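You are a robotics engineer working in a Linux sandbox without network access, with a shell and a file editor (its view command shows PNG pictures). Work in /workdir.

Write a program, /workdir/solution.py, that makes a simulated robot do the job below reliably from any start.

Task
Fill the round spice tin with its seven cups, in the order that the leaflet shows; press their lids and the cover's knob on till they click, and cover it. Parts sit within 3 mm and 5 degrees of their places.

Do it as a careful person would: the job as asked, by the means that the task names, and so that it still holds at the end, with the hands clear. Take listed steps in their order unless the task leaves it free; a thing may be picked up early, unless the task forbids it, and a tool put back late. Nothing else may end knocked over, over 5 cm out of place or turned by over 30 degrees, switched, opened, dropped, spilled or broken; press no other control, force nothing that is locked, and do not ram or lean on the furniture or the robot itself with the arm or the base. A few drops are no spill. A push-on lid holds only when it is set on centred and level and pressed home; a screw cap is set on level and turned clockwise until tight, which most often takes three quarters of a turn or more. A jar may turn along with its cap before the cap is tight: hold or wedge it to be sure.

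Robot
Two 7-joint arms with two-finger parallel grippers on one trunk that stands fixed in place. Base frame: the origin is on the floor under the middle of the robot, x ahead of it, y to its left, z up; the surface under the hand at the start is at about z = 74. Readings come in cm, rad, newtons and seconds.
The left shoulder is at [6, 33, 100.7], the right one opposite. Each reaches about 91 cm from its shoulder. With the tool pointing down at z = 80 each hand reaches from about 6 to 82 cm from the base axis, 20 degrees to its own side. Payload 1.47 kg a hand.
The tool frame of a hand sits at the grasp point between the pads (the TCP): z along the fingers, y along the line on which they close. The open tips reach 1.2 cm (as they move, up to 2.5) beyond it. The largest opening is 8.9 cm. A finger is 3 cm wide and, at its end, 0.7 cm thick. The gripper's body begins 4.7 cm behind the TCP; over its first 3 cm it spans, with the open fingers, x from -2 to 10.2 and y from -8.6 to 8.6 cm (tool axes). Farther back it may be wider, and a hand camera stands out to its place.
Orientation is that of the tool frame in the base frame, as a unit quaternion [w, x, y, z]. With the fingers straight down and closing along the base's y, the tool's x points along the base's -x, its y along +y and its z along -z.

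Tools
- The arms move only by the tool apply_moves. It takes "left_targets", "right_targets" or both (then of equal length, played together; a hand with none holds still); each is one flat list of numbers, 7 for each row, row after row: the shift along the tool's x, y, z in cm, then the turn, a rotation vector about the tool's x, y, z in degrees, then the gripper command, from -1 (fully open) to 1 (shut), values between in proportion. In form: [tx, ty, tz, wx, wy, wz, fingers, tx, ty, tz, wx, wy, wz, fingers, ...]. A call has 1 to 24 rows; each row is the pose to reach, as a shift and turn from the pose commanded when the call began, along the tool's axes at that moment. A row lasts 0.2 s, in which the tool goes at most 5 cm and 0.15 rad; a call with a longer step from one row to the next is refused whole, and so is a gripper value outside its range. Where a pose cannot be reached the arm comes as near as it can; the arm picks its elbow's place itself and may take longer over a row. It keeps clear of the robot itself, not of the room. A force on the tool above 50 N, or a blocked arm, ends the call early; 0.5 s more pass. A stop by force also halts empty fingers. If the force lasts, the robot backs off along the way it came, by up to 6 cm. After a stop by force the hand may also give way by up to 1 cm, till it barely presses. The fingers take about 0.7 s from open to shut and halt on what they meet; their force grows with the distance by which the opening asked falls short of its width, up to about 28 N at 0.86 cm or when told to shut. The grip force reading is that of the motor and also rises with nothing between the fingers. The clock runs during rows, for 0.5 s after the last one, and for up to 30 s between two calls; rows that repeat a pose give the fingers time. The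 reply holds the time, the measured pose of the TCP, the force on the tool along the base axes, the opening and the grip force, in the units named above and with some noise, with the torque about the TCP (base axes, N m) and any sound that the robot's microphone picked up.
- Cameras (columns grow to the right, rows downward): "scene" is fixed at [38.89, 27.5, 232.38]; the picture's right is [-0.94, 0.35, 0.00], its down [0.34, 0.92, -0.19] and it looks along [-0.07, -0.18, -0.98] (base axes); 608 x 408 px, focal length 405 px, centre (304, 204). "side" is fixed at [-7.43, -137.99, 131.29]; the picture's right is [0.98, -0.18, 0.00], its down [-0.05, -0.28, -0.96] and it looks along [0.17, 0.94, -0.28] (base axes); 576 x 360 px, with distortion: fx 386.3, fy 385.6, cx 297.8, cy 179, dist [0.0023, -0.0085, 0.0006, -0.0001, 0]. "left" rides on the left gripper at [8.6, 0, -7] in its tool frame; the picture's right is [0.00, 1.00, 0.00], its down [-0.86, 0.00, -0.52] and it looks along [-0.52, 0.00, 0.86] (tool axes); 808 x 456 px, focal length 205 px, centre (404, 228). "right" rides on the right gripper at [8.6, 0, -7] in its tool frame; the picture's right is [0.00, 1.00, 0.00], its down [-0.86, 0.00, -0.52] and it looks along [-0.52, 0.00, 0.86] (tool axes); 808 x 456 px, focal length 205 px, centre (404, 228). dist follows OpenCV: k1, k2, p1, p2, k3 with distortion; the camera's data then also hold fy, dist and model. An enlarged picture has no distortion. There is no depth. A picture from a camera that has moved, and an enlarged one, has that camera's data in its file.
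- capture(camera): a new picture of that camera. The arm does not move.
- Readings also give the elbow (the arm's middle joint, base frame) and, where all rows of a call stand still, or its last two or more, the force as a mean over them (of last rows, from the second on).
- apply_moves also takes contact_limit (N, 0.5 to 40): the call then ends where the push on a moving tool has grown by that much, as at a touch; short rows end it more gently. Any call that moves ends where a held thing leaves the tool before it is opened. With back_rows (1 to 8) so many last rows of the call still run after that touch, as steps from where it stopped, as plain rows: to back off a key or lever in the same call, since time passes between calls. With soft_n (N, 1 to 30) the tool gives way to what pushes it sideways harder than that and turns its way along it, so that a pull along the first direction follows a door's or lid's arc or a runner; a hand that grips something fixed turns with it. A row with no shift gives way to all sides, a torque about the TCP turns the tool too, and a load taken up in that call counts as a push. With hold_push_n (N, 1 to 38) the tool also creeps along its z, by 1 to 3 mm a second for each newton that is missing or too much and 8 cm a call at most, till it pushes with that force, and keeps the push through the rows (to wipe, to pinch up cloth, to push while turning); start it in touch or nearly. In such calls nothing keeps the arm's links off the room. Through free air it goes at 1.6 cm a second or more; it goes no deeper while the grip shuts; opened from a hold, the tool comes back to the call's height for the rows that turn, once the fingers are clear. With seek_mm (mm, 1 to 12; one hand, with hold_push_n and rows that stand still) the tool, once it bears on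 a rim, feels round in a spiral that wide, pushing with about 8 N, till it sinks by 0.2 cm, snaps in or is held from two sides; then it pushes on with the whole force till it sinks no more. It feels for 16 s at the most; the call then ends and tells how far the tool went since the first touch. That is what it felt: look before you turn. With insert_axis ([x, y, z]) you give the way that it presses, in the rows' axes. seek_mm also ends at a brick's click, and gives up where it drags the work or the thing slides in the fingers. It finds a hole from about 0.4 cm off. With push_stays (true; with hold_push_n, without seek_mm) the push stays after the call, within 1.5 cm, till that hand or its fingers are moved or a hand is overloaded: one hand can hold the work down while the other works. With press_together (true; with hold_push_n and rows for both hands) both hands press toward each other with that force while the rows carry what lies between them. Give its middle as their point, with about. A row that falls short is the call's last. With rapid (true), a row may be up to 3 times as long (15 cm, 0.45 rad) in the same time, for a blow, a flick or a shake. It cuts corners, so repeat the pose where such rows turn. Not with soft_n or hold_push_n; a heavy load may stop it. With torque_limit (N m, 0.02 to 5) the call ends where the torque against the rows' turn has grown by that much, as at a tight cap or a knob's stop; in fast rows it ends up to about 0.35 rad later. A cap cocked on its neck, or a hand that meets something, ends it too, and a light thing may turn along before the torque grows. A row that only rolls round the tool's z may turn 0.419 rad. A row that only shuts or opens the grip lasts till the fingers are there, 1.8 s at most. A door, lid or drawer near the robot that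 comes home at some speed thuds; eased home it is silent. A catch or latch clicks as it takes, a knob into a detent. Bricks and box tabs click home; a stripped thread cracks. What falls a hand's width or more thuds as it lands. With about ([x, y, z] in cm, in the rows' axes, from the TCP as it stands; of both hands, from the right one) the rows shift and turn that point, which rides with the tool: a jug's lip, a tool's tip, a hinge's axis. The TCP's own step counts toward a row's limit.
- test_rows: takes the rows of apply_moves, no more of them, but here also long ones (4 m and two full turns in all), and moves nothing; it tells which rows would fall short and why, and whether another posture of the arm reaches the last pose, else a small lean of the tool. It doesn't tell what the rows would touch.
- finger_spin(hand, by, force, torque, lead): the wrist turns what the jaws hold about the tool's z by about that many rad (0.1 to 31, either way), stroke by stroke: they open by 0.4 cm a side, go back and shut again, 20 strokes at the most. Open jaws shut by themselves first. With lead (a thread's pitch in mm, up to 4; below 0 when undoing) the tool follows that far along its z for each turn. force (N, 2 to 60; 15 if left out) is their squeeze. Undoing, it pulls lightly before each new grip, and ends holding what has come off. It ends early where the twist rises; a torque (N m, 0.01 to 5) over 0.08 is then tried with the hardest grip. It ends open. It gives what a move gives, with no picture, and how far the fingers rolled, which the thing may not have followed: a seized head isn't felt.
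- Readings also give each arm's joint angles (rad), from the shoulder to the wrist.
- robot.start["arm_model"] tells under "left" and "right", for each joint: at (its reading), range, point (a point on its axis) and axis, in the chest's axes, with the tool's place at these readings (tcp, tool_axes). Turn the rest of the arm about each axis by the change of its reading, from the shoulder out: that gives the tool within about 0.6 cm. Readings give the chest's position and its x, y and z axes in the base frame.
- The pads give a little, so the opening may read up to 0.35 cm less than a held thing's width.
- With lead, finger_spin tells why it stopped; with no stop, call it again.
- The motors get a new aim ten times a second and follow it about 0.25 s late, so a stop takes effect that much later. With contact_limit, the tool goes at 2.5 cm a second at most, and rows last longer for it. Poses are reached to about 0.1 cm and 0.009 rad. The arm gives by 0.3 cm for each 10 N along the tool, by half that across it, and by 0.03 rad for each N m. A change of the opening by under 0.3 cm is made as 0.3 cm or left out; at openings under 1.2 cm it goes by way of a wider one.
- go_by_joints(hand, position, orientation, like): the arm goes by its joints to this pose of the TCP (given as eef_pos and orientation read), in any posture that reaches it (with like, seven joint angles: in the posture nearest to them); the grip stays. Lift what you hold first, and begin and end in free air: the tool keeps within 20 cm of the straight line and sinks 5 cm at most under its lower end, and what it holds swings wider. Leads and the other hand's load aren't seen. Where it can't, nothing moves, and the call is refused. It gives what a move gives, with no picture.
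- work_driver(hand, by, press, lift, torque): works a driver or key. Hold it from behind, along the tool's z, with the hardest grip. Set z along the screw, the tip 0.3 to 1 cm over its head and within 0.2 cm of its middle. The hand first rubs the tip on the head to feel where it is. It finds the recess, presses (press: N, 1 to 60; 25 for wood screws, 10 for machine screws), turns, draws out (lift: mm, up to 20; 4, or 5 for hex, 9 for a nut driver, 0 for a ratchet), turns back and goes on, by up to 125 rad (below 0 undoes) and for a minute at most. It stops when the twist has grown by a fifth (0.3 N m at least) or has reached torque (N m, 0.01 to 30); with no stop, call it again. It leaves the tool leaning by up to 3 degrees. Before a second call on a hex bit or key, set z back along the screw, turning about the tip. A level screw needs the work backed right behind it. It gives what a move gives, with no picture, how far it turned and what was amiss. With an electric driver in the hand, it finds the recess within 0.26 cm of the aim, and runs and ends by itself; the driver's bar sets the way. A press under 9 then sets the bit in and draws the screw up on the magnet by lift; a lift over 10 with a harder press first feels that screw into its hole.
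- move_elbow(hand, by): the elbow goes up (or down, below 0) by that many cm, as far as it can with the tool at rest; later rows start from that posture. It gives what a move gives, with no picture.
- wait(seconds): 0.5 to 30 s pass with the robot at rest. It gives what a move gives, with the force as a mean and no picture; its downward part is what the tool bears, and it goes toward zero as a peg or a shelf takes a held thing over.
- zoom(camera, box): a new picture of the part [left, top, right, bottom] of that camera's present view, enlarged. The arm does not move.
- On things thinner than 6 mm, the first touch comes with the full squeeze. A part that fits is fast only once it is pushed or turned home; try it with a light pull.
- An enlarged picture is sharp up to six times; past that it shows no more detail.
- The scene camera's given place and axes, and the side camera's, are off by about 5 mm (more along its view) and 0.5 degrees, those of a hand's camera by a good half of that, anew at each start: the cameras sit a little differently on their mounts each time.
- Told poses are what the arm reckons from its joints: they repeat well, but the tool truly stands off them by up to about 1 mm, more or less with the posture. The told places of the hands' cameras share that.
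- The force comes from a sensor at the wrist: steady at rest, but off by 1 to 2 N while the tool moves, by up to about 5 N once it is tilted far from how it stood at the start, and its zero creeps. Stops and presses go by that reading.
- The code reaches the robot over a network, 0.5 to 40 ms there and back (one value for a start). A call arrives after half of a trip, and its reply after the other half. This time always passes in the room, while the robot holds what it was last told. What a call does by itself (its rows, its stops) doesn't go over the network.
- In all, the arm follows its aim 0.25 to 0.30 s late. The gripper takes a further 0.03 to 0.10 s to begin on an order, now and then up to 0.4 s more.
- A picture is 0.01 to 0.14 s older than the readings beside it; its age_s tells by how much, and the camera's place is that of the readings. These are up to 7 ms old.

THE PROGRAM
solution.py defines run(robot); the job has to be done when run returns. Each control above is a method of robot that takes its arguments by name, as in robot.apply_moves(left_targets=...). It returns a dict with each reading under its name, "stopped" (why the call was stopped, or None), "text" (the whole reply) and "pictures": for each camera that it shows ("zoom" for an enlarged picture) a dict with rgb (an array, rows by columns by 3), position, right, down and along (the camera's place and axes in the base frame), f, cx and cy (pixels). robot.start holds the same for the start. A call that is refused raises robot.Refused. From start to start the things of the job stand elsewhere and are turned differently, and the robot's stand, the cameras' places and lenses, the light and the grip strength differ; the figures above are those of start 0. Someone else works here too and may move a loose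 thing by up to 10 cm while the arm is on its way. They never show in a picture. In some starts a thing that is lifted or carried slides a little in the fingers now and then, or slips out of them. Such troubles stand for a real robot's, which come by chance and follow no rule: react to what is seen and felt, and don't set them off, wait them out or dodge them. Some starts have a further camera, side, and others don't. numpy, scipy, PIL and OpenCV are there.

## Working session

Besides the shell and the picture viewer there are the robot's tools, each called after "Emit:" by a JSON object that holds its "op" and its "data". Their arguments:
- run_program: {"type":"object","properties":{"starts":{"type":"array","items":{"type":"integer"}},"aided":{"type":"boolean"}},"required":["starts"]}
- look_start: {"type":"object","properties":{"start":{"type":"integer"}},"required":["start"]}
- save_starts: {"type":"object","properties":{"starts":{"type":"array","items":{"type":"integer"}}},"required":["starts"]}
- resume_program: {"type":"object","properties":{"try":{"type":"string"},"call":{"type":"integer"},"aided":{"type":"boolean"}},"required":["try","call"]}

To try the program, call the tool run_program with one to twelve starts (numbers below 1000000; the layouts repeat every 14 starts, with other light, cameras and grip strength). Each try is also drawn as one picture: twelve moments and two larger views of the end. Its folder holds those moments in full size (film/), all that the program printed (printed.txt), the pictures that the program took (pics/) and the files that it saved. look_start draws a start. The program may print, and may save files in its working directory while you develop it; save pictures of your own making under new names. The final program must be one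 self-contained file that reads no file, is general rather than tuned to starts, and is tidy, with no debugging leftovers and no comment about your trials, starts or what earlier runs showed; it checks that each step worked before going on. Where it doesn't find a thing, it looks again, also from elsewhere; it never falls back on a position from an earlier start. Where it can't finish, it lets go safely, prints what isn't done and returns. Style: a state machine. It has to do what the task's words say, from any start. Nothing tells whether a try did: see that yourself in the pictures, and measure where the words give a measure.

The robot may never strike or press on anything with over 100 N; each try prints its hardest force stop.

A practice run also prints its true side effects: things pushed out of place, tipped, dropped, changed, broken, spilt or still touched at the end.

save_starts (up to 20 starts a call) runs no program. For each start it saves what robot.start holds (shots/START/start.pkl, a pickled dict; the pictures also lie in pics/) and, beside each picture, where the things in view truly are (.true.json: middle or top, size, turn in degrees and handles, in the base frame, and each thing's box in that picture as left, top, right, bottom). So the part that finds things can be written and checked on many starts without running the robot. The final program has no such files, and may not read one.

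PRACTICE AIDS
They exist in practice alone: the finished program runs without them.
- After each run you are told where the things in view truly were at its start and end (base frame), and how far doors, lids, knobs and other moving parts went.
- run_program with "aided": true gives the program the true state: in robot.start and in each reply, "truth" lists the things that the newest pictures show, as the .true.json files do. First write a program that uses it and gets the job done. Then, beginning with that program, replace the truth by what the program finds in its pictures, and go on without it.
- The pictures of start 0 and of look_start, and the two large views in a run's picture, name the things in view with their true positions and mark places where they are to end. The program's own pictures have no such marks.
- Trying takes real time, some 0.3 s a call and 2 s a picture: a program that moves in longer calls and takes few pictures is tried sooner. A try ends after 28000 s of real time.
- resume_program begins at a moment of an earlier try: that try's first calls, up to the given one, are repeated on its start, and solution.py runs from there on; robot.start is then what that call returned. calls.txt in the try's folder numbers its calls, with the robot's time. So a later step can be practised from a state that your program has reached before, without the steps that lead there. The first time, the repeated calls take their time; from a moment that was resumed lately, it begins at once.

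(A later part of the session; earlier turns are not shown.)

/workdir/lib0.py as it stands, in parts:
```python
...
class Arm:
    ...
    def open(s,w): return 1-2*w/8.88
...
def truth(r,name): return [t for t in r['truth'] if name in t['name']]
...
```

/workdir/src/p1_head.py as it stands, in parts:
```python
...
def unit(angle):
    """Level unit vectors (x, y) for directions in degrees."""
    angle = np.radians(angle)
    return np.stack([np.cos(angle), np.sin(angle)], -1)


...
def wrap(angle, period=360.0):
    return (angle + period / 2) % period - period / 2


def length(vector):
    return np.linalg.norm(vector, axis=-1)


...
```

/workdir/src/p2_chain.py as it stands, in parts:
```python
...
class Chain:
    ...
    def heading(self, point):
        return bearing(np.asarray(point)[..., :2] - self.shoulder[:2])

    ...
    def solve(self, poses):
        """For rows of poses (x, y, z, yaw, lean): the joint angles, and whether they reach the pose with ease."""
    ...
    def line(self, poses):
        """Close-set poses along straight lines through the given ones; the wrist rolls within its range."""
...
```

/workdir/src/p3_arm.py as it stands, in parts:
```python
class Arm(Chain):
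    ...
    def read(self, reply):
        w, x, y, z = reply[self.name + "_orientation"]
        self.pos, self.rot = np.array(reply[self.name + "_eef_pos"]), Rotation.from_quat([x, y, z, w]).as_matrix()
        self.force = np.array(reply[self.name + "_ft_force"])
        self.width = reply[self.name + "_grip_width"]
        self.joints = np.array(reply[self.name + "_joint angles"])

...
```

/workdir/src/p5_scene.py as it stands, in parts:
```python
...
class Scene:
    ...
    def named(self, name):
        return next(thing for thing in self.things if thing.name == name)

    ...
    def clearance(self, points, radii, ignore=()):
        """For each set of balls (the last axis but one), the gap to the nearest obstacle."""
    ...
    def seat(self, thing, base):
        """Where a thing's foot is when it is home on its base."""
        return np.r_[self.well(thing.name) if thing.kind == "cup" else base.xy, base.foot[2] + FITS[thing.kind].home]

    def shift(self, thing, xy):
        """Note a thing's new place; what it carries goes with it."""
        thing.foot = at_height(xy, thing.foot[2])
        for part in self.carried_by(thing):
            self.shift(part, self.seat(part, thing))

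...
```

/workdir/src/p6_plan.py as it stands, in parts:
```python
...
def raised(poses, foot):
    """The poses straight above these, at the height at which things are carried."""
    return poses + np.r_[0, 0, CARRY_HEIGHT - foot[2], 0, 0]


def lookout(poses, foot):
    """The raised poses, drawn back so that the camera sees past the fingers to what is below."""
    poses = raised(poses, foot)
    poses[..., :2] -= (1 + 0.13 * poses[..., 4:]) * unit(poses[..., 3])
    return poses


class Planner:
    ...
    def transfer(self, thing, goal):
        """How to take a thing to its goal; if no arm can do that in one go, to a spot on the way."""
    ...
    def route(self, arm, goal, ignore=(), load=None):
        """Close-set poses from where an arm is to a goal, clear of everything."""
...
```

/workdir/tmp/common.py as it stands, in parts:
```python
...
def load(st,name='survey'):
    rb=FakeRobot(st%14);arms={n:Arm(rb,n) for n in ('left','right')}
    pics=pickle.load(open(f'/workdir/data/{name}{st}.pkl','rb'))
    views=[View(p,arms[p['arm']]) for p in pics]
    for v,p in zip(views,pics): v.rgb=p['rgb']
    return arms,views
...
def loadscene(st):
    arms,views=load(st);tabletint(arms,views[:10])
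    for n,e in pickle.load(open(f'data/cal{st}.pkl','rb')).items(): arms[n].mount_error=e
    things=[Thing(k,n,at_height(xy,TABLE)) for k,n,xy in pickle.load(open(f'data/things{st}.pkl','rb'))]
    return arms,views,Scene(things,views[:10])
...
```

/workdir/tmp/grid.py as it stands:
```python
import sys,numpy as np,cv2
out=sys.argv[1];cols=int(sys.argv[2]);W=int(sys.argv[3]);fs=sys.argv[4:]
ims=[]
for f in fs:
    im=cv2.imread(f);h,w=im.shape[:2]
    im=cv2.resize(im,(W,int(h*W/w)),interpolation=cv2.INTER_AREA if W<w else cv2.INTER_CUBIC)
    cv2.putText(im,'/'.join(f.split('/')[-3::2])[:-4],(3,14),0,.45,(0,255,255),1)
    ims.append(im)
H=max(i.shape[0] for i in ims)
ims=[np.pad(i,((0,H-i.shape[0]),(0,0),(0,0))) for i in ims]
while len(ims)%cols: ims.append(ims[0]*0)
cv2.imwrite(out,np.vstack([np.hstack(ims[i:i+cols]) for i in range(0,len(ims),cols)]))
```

View /workdir/tmp/a.png

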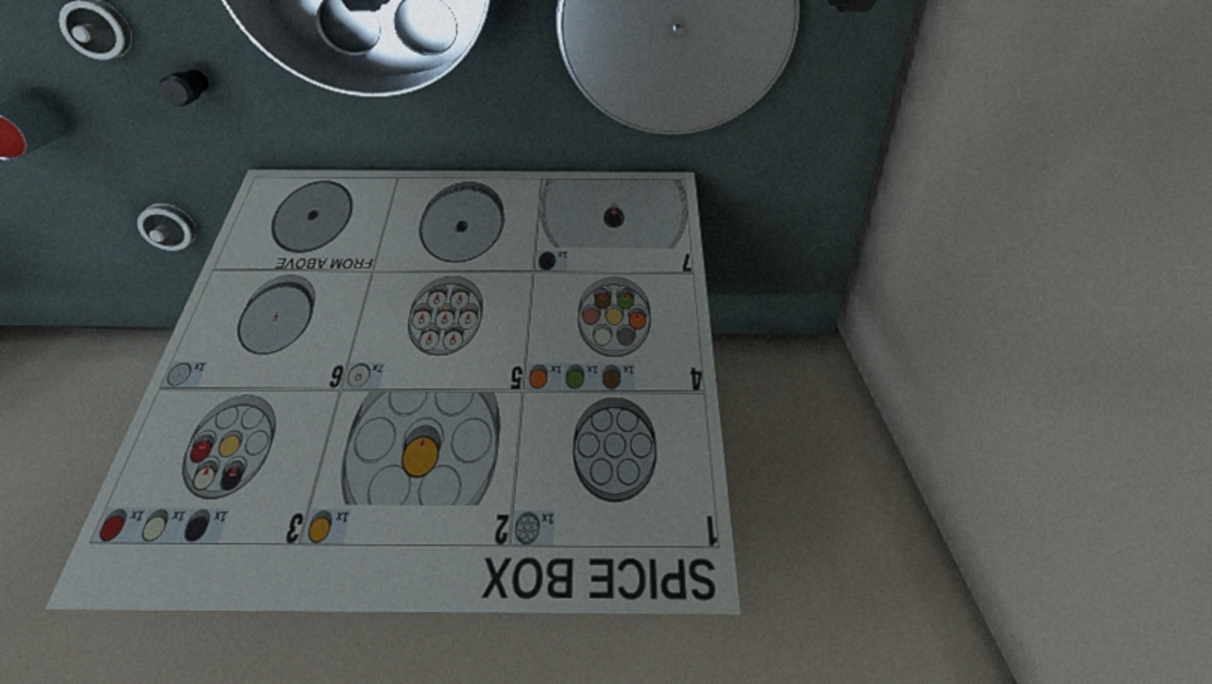

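View /workdir/tmp/b.png

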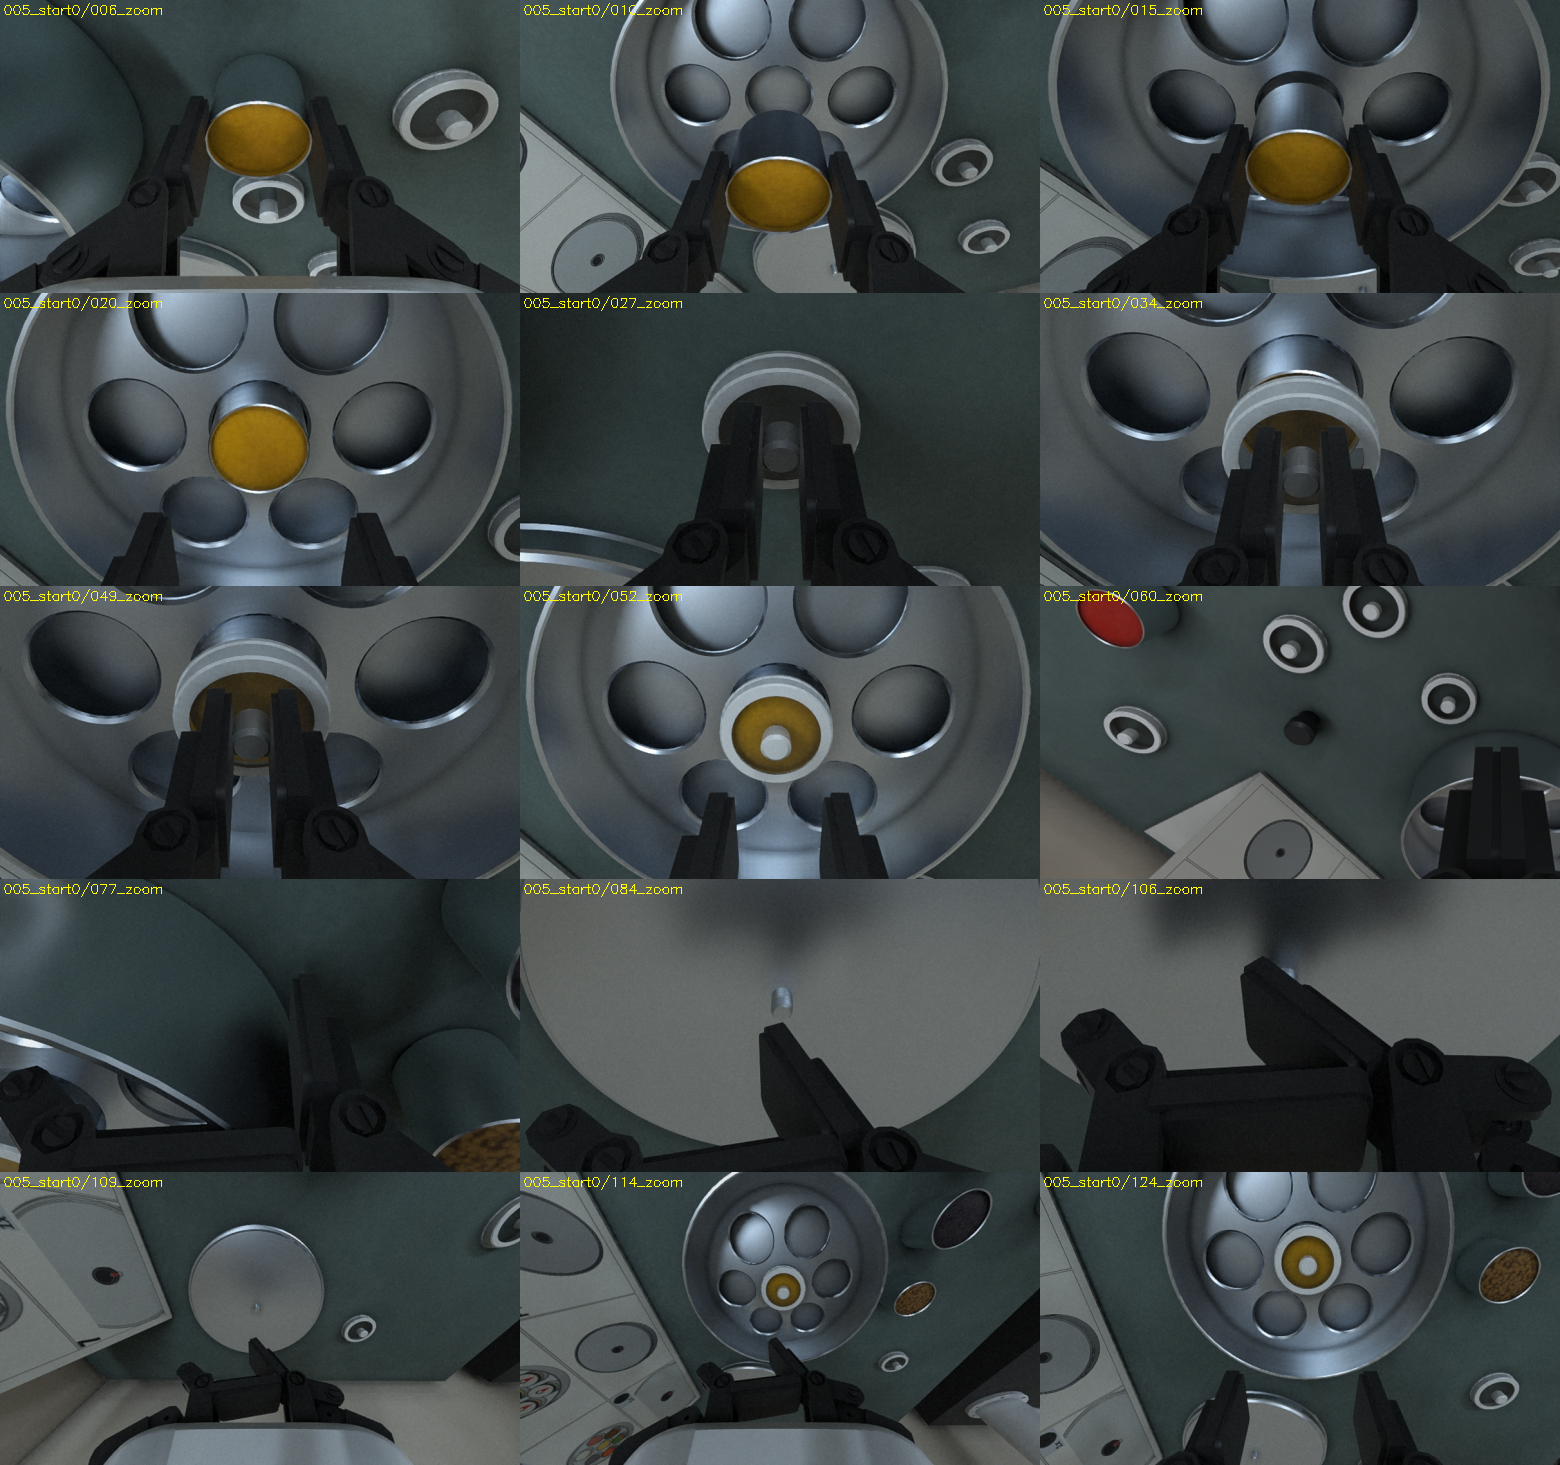

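```bash
cd /workdir; cat > tmp/d7.py <<'E'
exec(open('tmp/common.py').read())
def setpose(a,p):
    a.aim,a.yaw,a.lean=np.array(p[:3],float),p[3],p[4]
for st in map(int,sys.argv[1:]):
    arms,views,sc=loadscene(st)
    pl=Planner(list(arms.values()));pl.scene=sc
    for a in pl.arms:setpose(a,a.rest_pose)
    lids=[t for t in sc.things if t.kind=='lid']
    steps=[(sc.named(s),sc.tin) for s in LEAFLET]+[(l,sc.named(s)) for l,s in zip(lids,LEAFLET)]+[(sc.named('knob'),sc.cover),(sc.cover,sc.tin)]
    out=[];t0=time.time()
    for th,base in steps:
        s=th.name[:4]+str(th.xy.round().astype(int))
        for k in range(4):
            try: T=pl.transfer(th,sc.seat(th,base))
            except Trouble as e: s+=' FAIL';break
            a=T.arm;s+=f' {a.name[0]}{T.pick[4]:.0f}/{wrap(T.pick[3]-a.heading(T.pick)):.0f}/{wrap(T.place[3]-a.heading(T.place)):.0f}'
            goal=sc.seat(th,base) if T.spot is None else T.spot
            for o in pl.arms:
                if o is not a and length(o.pose-o.rest_pose)>1:
                    try: pl.route(o,o.rest_pose)
                    except Trouble: s+=' NOPARK'
                    setpose(o,o.rest_pose)
            a.width=HOLDS[th.kind].width+1
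            for nm,p in (('look',lookout(T.pick,th.foot)),('carry',raised(T.place,goal))):
                try: pl.route(a,p,[th])
                except Trouble: s+=' NOROUTE'+nm
                setpose(a,p)
            th.foot=goal;sc.shift(th,goal)
            if T.spot is None: break
            s+=f'->{T.spot[:2].round()}'
        th.base=base;th.foot=sc.seat(th,base)
        out.append(s)
    print(st,round(time.time()-t0),'tin',sc.tin.xy.round(),' | '.join(out),flush=True)
E
export OMP_NUM_THREADS=1 OPENBLAS_NUM_THREADS=1; (python3 tmp/d7.py 0 1 2 3 4 5 6 > tmp/o1.txt 2>&1 &  python3 tmp/d7.py 7 8 9 10 11 12 13 > tmp/o2.txt 2>&1; wait); cat tmp/o1.txt tmp/o2.txt
```

```text
0 18 tin [65.  2.] turm[50  9] l0/0/0 | must[48 -8] l0/-7/49 | urad[ 47 -15] l6/0/-14 | chil[ 79 -32] r12/0/63 | cumi[48  0] r0/0/-14 | card[ 35 -11] l0/0/-14 | maso[ 62 -30] r0/-42/0->[ 40. -10.] l0/0/-70 | lid[ 63 -12] r0/35/0 | lid[54 31] l0/0/0 | lid[54 18] l6/0/0 | lid[ 63 -22] r0/0/0 | lid[ 71 -23] r0/0/0 | lid[41 15] l0/0/0 | lid[ 92 -24] r40/0/7 | knob[ 76 -16] l40/14/-7 | cove[71 26] l0/0/0
1 23 tin [67. -1.] turm[45 -7] r0/0/0 | must[ 65 -18] r12/0/0 | urad[ 35 -18] r12/0/-63 | chil[ 76 -19] r6/28/-126 | cumi[ 44 -23] r0/0/-7 | card[ 67 -34] r0/0/-70 | maso[ 89 -38] r32/0/0->[50. -2.] l0/0/-63 | lid[62 32] l0/0/0 | lid[40 20] l12/0/0 | lid[50  8] r6/0/0 | lid[ 67 -27] r0/0/0 | lid[ 47 -16] l0/0/0 | lid[ 55 -27] r0/0/0 | lid[ 75 -37] r6/0/0 | knob[ 87 -30] r48/36/0 NOROUTEcarry->[50.  0.] l12/0/0 NOPARK | cove[78 19] l12/0/0
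2 24 tin [59.  4.] turm[ 45 -11] l0/0/0 | must[42 15] l0/0/49 | urad[ 51 -29] r0/0/-70 | chil[ 91 -16] r48/7/22->[ 68. -10.] r0/-21/49 | cumi[ 35 -26] r0/0/-14 | card[ 54 -11] l0/-21/-14 | maso[ 56 -19] r0/0/49 | lid[ 66 -19] r0/0/0 | lid[ 44 -21] r6/0/0 | lid[34 16] l0/0/0 | lid[ 76 -15] r6/0/0 | lid[47 37] l0/0/0 | lid[ 70 -30] r0/0/0 | lid[36 36] l0/0/0 | knob[ 89 -30] r40/0/0 | cove[66 29] l0/0/0
3 19 tin [58.  7.] turm[ 78 -28] r6/0/0 | must[38 10] l0/0/49 | urad[ 49 -20] r0/35/105 | chil[62 -8] l0/0/-70 | cumi[ 37 -27] r0/0/-21 | card[ 65 -28] r0/14/-84 | maso[ 51 -28] r0/-7/49 | lid[71 -9] r0/42/0 | lid[ 69 -21] r6/0/0 | lid[43 -8] l0/0/0 | lid[49 26] l0/0/0 | lid[ 52 -11] l0/0/0 | lid[32 32] l0/0/0 | lid[36 23] l0/0/0 | knob[ 43 -35] r40/29/0 | cove[64 30] l0/0/0
4 24 tin [64. 13.] turm[52 -4] l0/0/0 | must[46 18] l0/0/42 | urad[ 59 -19] l12/0/-28 | chil[ 67 -12] r6/0/49 | cumi[80  4] l32/0/0->[40. 10.] r0/0/-21 | card[50  4] l0/0/-21 | maso[ 60 -11] l0/0/-77 | lid[ 51 -20] l0/0/0 | lid[78 -5] r25/0/0 | lid[51 27] l0/0/0 | lid[ 76 -17] r6/0/0 | lid[ 92 -24] r48/-21/-7 | lid[38 30] l0/0/0 | lid[41 44] l0/0/0 | knob[45 -9] l0/0/0 | cove[68 37] l0/0/0
5 17 tin [60. 18.] turm[ 74 -14] r12/0/0 | must[45 10] l0/0/42 | urad[35 -9] l0/0/-21 | chil[ 83 -18] r18/0/0->[30. 10.] l0/0/98 | cumi[ 55 -17] l0/0/42 | card[58  4] l0/-35/-28 | maso[37  4] l0/0/-77 | lid[47 -1] l0/0/0 | lid[74  0] l12/0/0 | lid[ 45 -15] l0/0/0 | lid[56 -9] l0/0/0 | lid[51 34] l0/0/0 | lid[35 43] l12/105/0 | lid[62 58] l48/21/0 | knob[77 10] l40/64/-7 | cove[68 39] l0/0/0
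6 12 tin [62. 32.] turm[72 18] l0/0/0 | must[54 16] l0/0/28 | urad[60  0] l0/0/-35 | chil[64  8] l0/-7/84 | cumi[57  7] l0/0/21 | card[63 15] l0/0/-42 | maso[42  5] l0/0/84 | lid[80 18] l40/-7/-7 | lid[69 -2] l6/-14/0 | lid[38 15] l0/0/0 | lid[45 30] l0/0/0 | lid[74 10] l6/0/0 | lid[44 44] l0/0/0 | lid[38 60] l0/0/0 | knob[87  8] l48/36/0 | cove[65 56] l0/0/0
7 18 tin [60. 10.] turm[43 -1] l0/0/0 | must[50 26] l0/0/49 | urad[33  0] l0/0/-14 | chil[ 68 -22] r0/0/42 | cumi[ 48 -13] r0/0/-21 | card[ 31 -13] r0/0/-84 | maso[ 58 -22] l12/0/-70 | lid[ 61 -14] r0/0/0 | lid[ 45 -21] r12/0/0 | lid[75 -5] l32/-21/-7 | lid[ 74 -16] r0/-14/0 | lid[37 21] l0/0/0 | lid[58 49] l48/21/0 | lid[46 43] l0/0/0 NOROUTElook | knob[ 87 -18] r32/21/0->[50. -2.] l0/-49/0 | cove[68 33] l0/0/0
8 24 tin [59. 12.] turm[ 42 -24] r0/0/0 | must[51 -4] l0/0/49 | urad[40  3] l0/0/-21 | chil[ 63 -13] r0/0/42 | cumi[ 50 -16] r0/0/-21 | card[ 67 -21] r0/0/-84 | maso[ 31 -16] r0/0/0->[ 32. -10.] l0/0/-70 | lid[42 -4] l0/0/0 | lid[74 -3] r12/35/0 | lid[34 11] l0/0/0 | lid[44 29] l0/0/0 | lid[ 72 -12] r0/0/0 | lid[30 25] l0/0/0 | lid[ 77 -22] r6/0/0 | knob[ 87 -22] r25/0/0->[48. -2.] l0/0/0 | cove[66 43] l0/0/0
9 21 tin [62. 14.] turm[40 16] l0/0/0 | must[44  0] l0/0/42 | urad[ 45 -10] l0/0/-21 | chil[67 -1] r0/21/42 | cumi[35 -6] l0/0/42 | card[ 71 -22] r6/0/-70 | maso[ 56 -19] l6/0/-77 | lid[ 81 -20] r18/0/0 | lid[65 -9] l6/0/0 | lid[40 26] l0/0/0 | lid[56 -8] l0/0/0 | lid[48 37] l0/0/0 | lid[ 75 -10] r6/-28/0 | lid[55 52] l40/21/0 NOROUTElook | knob[59  0] l0/-42/0 | cove[70 43] l0/0/0
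10 24 tin [63. 18.] turm[70 -7] l12/0/0 | must[48 14] l0/0/42 | urad[ 38 -13] l0/0/-28 | chil[78 10] l18/-35/-92 | cumi[47  5] l0/0/35 | card[66  2] l0/0/-28 | maso[ 81 -13] r18/0/0->[45.  5.] l0/0/98 | lid[50 -5] l0/0/0 | lid[58 37] l0/0/0 | lid[74  2] l12/0/0 | lid[ 73 -16] r6/0/0 | lid[ 51 -14] l0/21/0 | lid[46 42] l0/0/0 | lid[58 56] l40/14/0 | knob[57  3] l0/-28/0 | cove[74 41] l0/0/0
11 26 tin [60.  8.] turm[ 74 -26] r0/0/0 | must[43  9] l0/0/49 | urad[32  7] l0/0/-14 | chil[67 -7] r0/-14/49 | cumi[39 -4] r0/0/-21 | card[ 59 -13] r0/0/-84 | maso[ 62 -25] r0/0/0->[45. -5.] l0/0/-70 | lid[44 18] l0/0/0 | lid[50 29] l0/0/0 | lid[ 68 -18] r6/0/0 | lid[ 45 -16] r0/0/0 | lid[ 83 -21] r18/0/0 | lid[43 38] l0/0/0 | lid[75  0] l32/-28/-7 | knob[ 75 -17] l40/0/-7 | cove[68 33] l0/0/0
12 16 tin [64. 10.] turm[ 48 -14] l0/0/0 | must[46 -3] l0/0/49 | urad[ 50 -23] l6/-63/-21 | chil[73 -5] r6/0/49 | cumi[60 -5] r0/0/-21 | card[ 79 -20] r12/0/-70 | maso[ 62 -21] r0/-21/0->[45. -5.] l0/0/-70 | lid[ 66 -13] r6/0/0 | lid[81 -7] r40/7/7 | lid[ 91 -19] r48/0/7 | lid[44 32] l0/0/0 | lid[51 43] l0/0/0 | lid[ 72 -24] r0/0/0 | lid[42 41] l0/0/0 | knob[ 44 -25] l25/-43/0 | cove[69 34] l0/0/0
13 16 tin [59. 20.] turm[ 82 -13] r18/0/0 | must[38  5] l0/0/35 | urad[ 56 -12] l0/0/-28 | chil[69  5] l0/-7/98 | cumi[49 -3] r0/0/-28 | card[57  3] l0/0/-28 | maso[39 28] l0/0/-84 | lid[42 -4] l0/0/0 | lid[67 -3] l6/0/0 | lid[80 -5] r25/0/0 | lid[ 69 -12] r6/0/0 | lid[38 38] l0/0/0 | lid[43 48] l0/0/0 | lid[56 61] l48/29/0 NOROUTEcarry | knob[56 -4] l0/0/0 NOROUTElook | cove[61 44] l0/0/0
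```

```bash
cd /workdir; python3 tmp/grid.py tmp/b.png 3 600 runs/006_start0/pics/*zoom.png runs/003_start0/pics/00[79]_zoom.png; python3 - <<'E'
import pickle
T=pickle.load(open('/workdir/data/truth.pkl','rb'))
print({(n,round(c[2],2)) for st in T for n,c in T[st]} if isinstance(T,dict) else {(n,round(c[2],2)) for t in T for n,c in t})
E
python3 -c "
import json;d=json.load(open('/workdir/shots/0/pics/000_scene.true.json'));print([x for x in (d if isinstance(d,list) else d.get('things',d))][-4:])" | cut -c1-1500
```

```text
{('turmeric cup', 76.0), ('urad dal cup', 76.0), ('black cover knob', 75.4), ('chilli powder cup', 76.0), ('big steel cover', 75.2), ('masoor dal cup', 76.0), ('cardamom cup', 76.0), ('window cup lid', 75.0), ('cumin cup', 76.0), ('mustard seed cup', 76.0)}
[{'name': 'window cup lid', 'centre': [63.1, -22.3, 75.0], 'size': [5.2, 5.1, 2.0], 'yaw': -81.0, 'tilt': 0, 'foot_top_z': [74.0, 76.0], 'box': [199, 182, 212, 195]}, {'name': 'window cup lid', 'centre': [71.2, -23.0, 75.0], 'size': [5.2, 5.1, 2.0], 'yaw': -25.0, 'tilt': 0, 'foot_top_z': [74.0, 76.0], 'box': [179, 188, 192, 201]}, {'name': 'window cup lid', 'centre': [62.6, -11.9, 75.0], 'size': [5.2, 5.1, 2.0], 'yaw': -179.0, 'tilt': 0, 'foot_top_z': [74.0, 76.0], 'box': [208, 206, 221, 219]}, {'name': 'black cover knob', 'centre': [76.0, -16.4, 75.4], 'size': [2.8, 2.8, 2.7], 'yaw': -174.0, 'tilt': 0, 'foot_top_z': [74.0, 76.7], 'box': [174, 209, 182, 216]}]
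```

View /workdir/tmp/b.png

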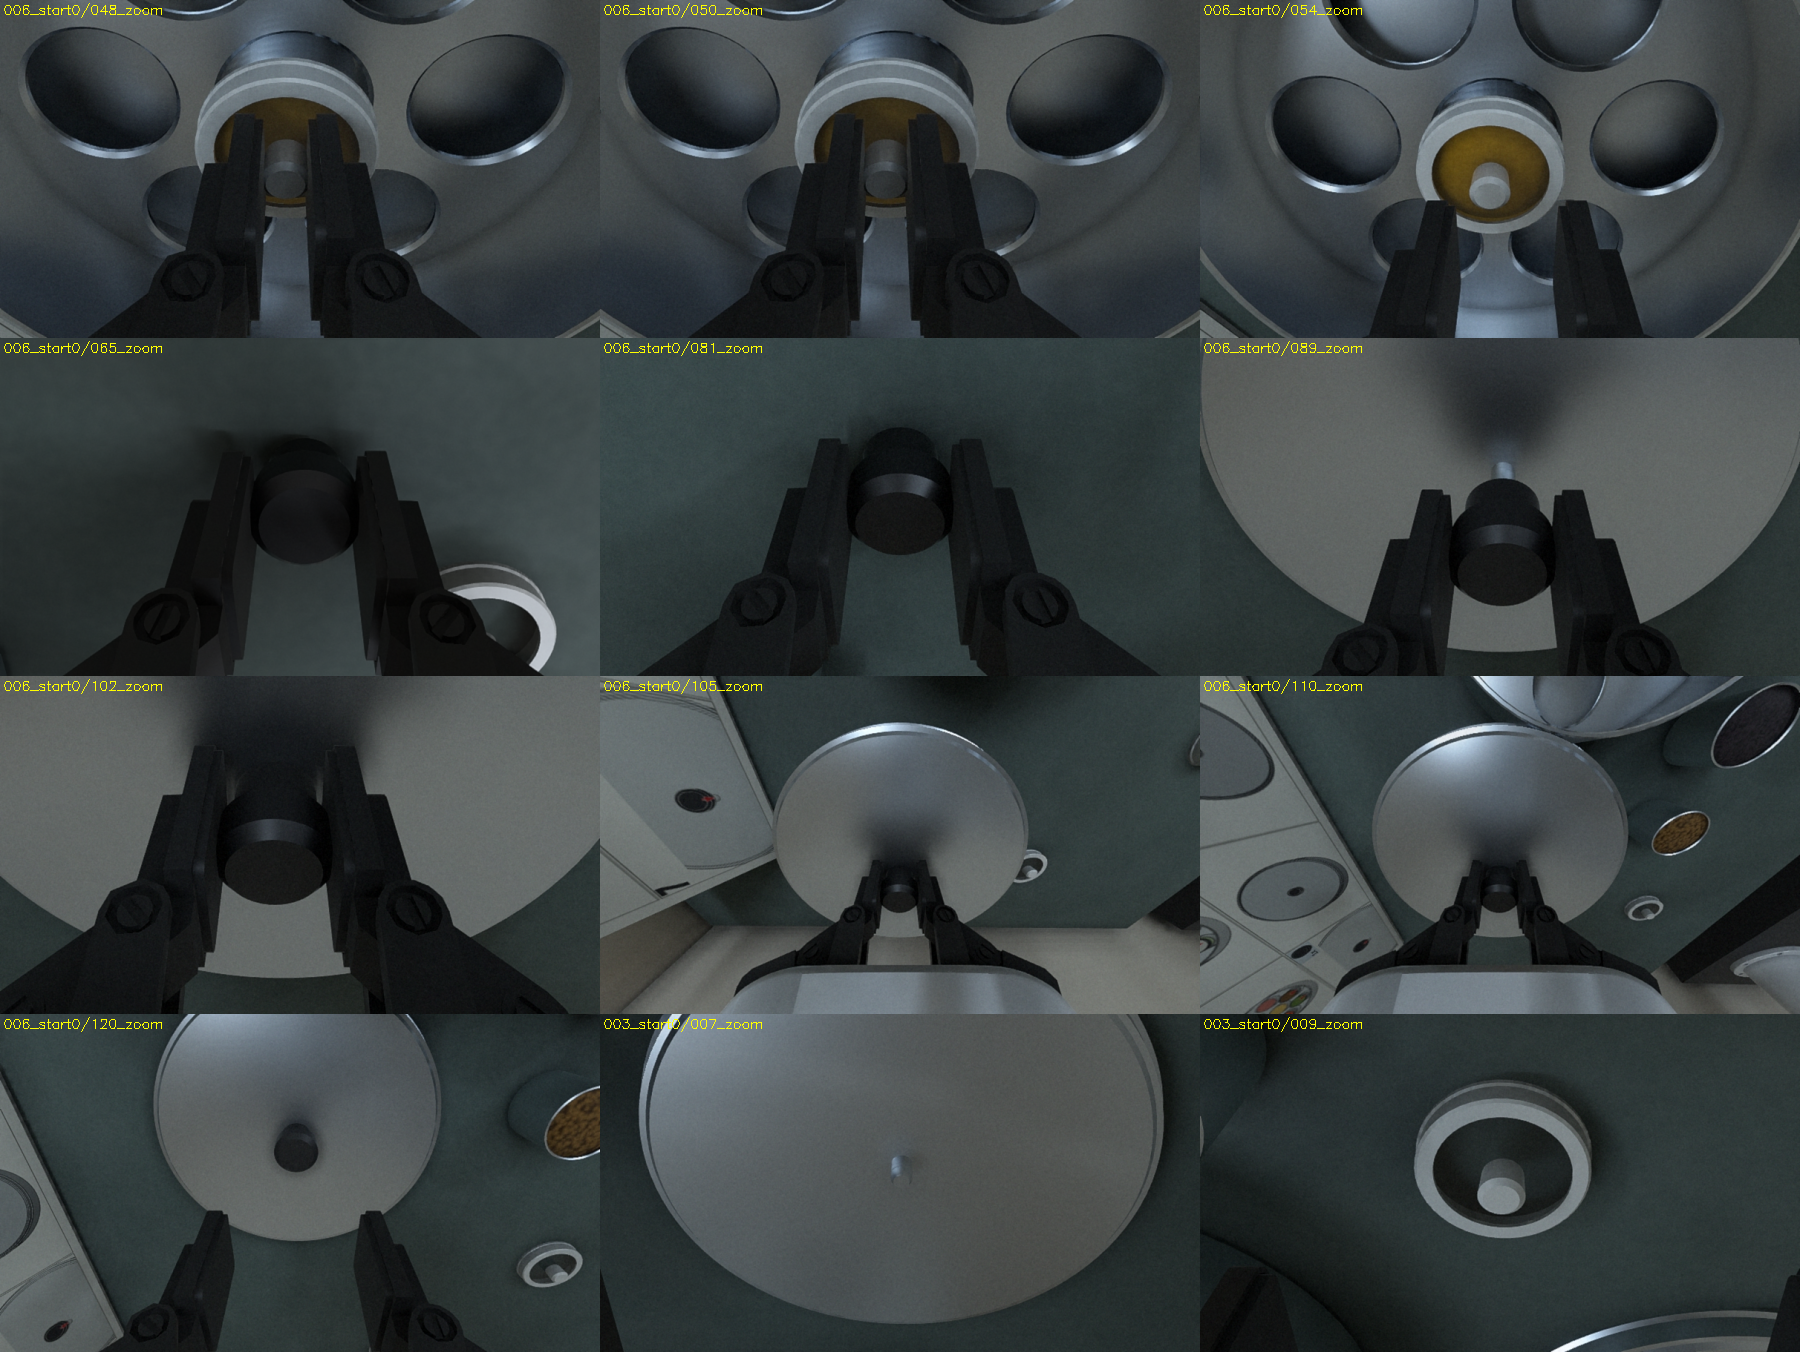

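```bash
cd /workdir; cat > tmp/why.py <<'E'
def why(pl,arm,goal,ignore=(),load=None):
    ends=np.array([arm.pose,goal],float);print('  ends',ends.round(1).tolist())
    for back,up in ((0,0),(7,0),(0,8),(14,3),(7,12),(22,12)):
        vias=ends+np.c_[-back*unit(arm.heading(ends)),[[up,0,0]]*2]
        for corners in ([vias[0]],[vias[1]],vias) if back or up else ([],):
            poses=arm.line([ends[0],*corners,ends[1]]);j,r=arm.solve(poses);gap=pl.clearance(arm,poses,j,arm.width,ignore,load)
            if len(corners)!=1:print('   ',back,up,''.join('.' if x else 'X' for x in r),'jump',abs(np.diff(j,axis=0)).max().round(2),'gap',gap[[0,-1]].round(1),gap.min().round(1),gap.argmin(),j[r.argmin()].round(2) if not r.all() else '')
E
sed -i "s/^def setpose/exec(open('tmp\/why.py').read())\ndef setpose/; s/except Trouble: s+=' NOROUTE'+nm/except Trouble: s+=' NOROUTE'+nm;why(pl,a,p,[th])/; s/except Trouble: s+=' NOPARK'/except Trouble: s+=' NOPARK';why(pl,o,o.rest_pose)/" tmp/d7.py
export OMP_NUM_THREADS=1 OPENBLAS_NUM_THREADS=1; (python3 tmp/d7.py 1 7 > tmp/o1.txt 2>&1 &  python3 tmp/d7.py 9 13 > tmp/o2.txt 2>&1; wait); cat tmp/o1.txt tmp/o2.txt | cut -c1-170
```

```text
  ends [[79.7, -35.6, 89.7, 36.9, 48.0], [48.7, -1.0, 89.7, 36.9, 48.0]]
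    0 0 ...............X.... jump 3.05 gap [8.7 9.5] 7.1 13 [ 1.08  0.37 -0.94  2.37 -1.06 -0.63  0.89]
    7 0 ........................ jump 2.69 gap [8.7 9.5] 8.7 0 
    0 8 ............................ jump 2.43 gap [8.7 9.5] 8.7 0 
    14 3 ......................X...... jump 2.34 gap [8.7 9.5] 8.7 0 [ 0.57 -0.44  0.02  3.06 -0.14 -0.32  0.11]
    7 12 .............................. jump 2.04 gap [8.7 9.5] 8.7 0 
    22 12 .........................XX.......... jump 2.16 gap [8.7 9.5] 8.7 0 [ 0.22 -1.42  0.5   3.07  0.93  0.74 -0.6 ]
  ends [[48.7, -1.0, 89.7, 36.9, 48.0], [28.0, -33.0, 106.0, 0.0, 0.0]]
    0 0 .................. jump 1.96 gap [ 9.5 40. ] 9.5 0 
    7 0 ....................... jump 2.6 gap [ 9.5 40. ] 9.5 0 
    0 8 .......................... jump 2.43 gap [ 9.5 40. ] 9.5 0 
    14 3 ......X..X.................. jump 2.34 gap [ 9.5 40. ] 9.5 0 [ 0.57 -0.44  0.02  3.06 -0.14 -0.32  0.11]
    7 12 ............................. jump 2.04 gap [ 9.5 40. ] 9.5 0 
    22 12 ..........XX.......................... jump 3.73 gap [ 9.5 40. ] 9.5 0 [ 0.28 -1.23  0.52  3.05  0.97  0.54 -0.62]
1 19 tin [67. -1.] turm[45 -7] r0/0/0 | must[ 65 -18] r12/0/0 | urad[ 35 -18] r12/0/-63 | chil[ 76 -19] r6/28/-126 | cumi[ 44 -23] r0/0/-7 | card[ 67 -34] r0/0/-70 | maso
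  ends [[53.5, 13.3, 90.3, -22.5, 48.0], [44.6, 43.1, 90.0, 14.7, 0.0]]
    0 0 ..X........... jump 2.8 gap [7.5 3.9] 3.9 13 [-0.33 -0.01  0.89  2.44  1.7  -0.17 -1.5 ]
    7 0 .................. jump 2.16 gap [7.5 3.9] 3.9 17 
    0 8 ...................... jump 1.98 gap [7.5 3.9] 3.9 17 
    14 3 .....XX................ jump 0.94 gap [7.5 3.9] 3.9 22 [ 0.3  -0.43  0.03  3.05 -0.19 -0.32  0.15]
    7 12 ........................ jump 2.1 gap [7.5 3.9] 3.9 22 
    22 12 .........XXX................... jump 1.05 gap [7.5 3.9] 3.9 30 [ 0.04 -1.21  0.53  3.06  0.98  0.52 -0.63]
7 18 tin [60. 10.] turm[43 -1] l0/0/0 | must[50 26] l0/0/49 | urad[33  0] l0/0/-14 | chil[ 68 -22] r0/0/42 | cumi[ 48 -13] r0/0/-21 | card[ 31 -13] r0/0/-84 | maso[ 58 -2
  ends [[28.0, 33.0, 106.0, 0.0, 0.0], [50.3, 47.6, 90.4, 42.3, 40.0]]
    0 0 .............. jump 0.26 gap [3.2 1.8] -0.1 10 
    7 0 .................... jump 0.23 gap [3.2 1.8] -1.1 17 
    0 8 ...................... jump 0.16 gap [3.2 1.8] -0.1 14 
    14 3 ................XXXX..... jump 0.22 gap [3.2 1.8] -2.1 13 [-0.56 -1.31  0.51  3.07  0.44  0.79  0.12]
    7 12 .......................... jump 0.2 gap [3.2 1.8] -0.8 11 
    22 12 ................................... jump 0.51 gap [3.2 1.8] -1.7 22 
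9 14 tin [62. 14.] turm[40 16] l0/0/0 | must[44  0] l0/0/42 | urad[ 45 -10] l0/0/-21 | chil[67 -1] r0/21/42 | cumi[35 -6] l0/0/42 | card[ 71 -22] r6/0/-70 | maso[ 56 -19]
  ends [[51.4, 54.2, 90.3, 57.5, 48.0], [57.7, 26.7, 90.3, -7.0, 48.0]]
    0 0 ............. jump 2.13 gap [5.4 7.1] 5.4 0 
    7 0 ................. jump 0.91 gap [5.4 7.1] 5.4 0 
    0 8 ..................... jump 1.98 gap [5.4 7.1] 5.4 0 
    14 3 .......XXXX..XXX...... jump 1.13 gap [5.4 7.1] 5.4 0 [-0.78 -0.84  0.64  3.06 -0.41  0.14  1.11]
    7 12 ....................... jump 2.07 gap [5.4 7.1] 5.4 0 
    22 12 ............XXXXXXXX.......... jump 1.29 gap [5.4 7.1] 5.4 0 [-0.43 -1.49  0.47  3.06  0.02  0.83  0.62]
  ends [[57.7, 26.7, 90.3, -7.0, 48.0], [54.9, -3.9, 89.9, -37.1, 0.0]]
    0 0 .............. jump 2.81 gap [ 7.1 13.8] 6.8 8 
    7 0 .................. jump 2.07 gap [ 7.1 13.8] 6.7 9 
    0 8 ...................... jump 1.98 gap [ 7.1 13.8] 7.1 0 
    14 3 ......X................ jump 1.13 gap [ 7.1 13.8] 7.1 0 [ 0.33 -0.53  0.01  3.07  0.61 -0.27 -0.45]
    7 12 ........................ jump 2.07 gap [ 7.1 13.8] 7.1 0 
    22 12 ..........XX.................... jump 1.29 gap [ 7.1 13.8] 7.1 0 [-0.27 -1.35  0.51  3.06  0.94  0.66 -0.6 ]
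13 14 tin [59. 20.] turm[ 82 -13] r18/0/0 | must[38  5] l0/0/35 | urad[ 56 -12] l0/0/-28 | chil[69  5] l0/-7/98 | cumi[49 -3] r0/0/-28 | card[57  3] l0/0/-28 | maso[39 28
```

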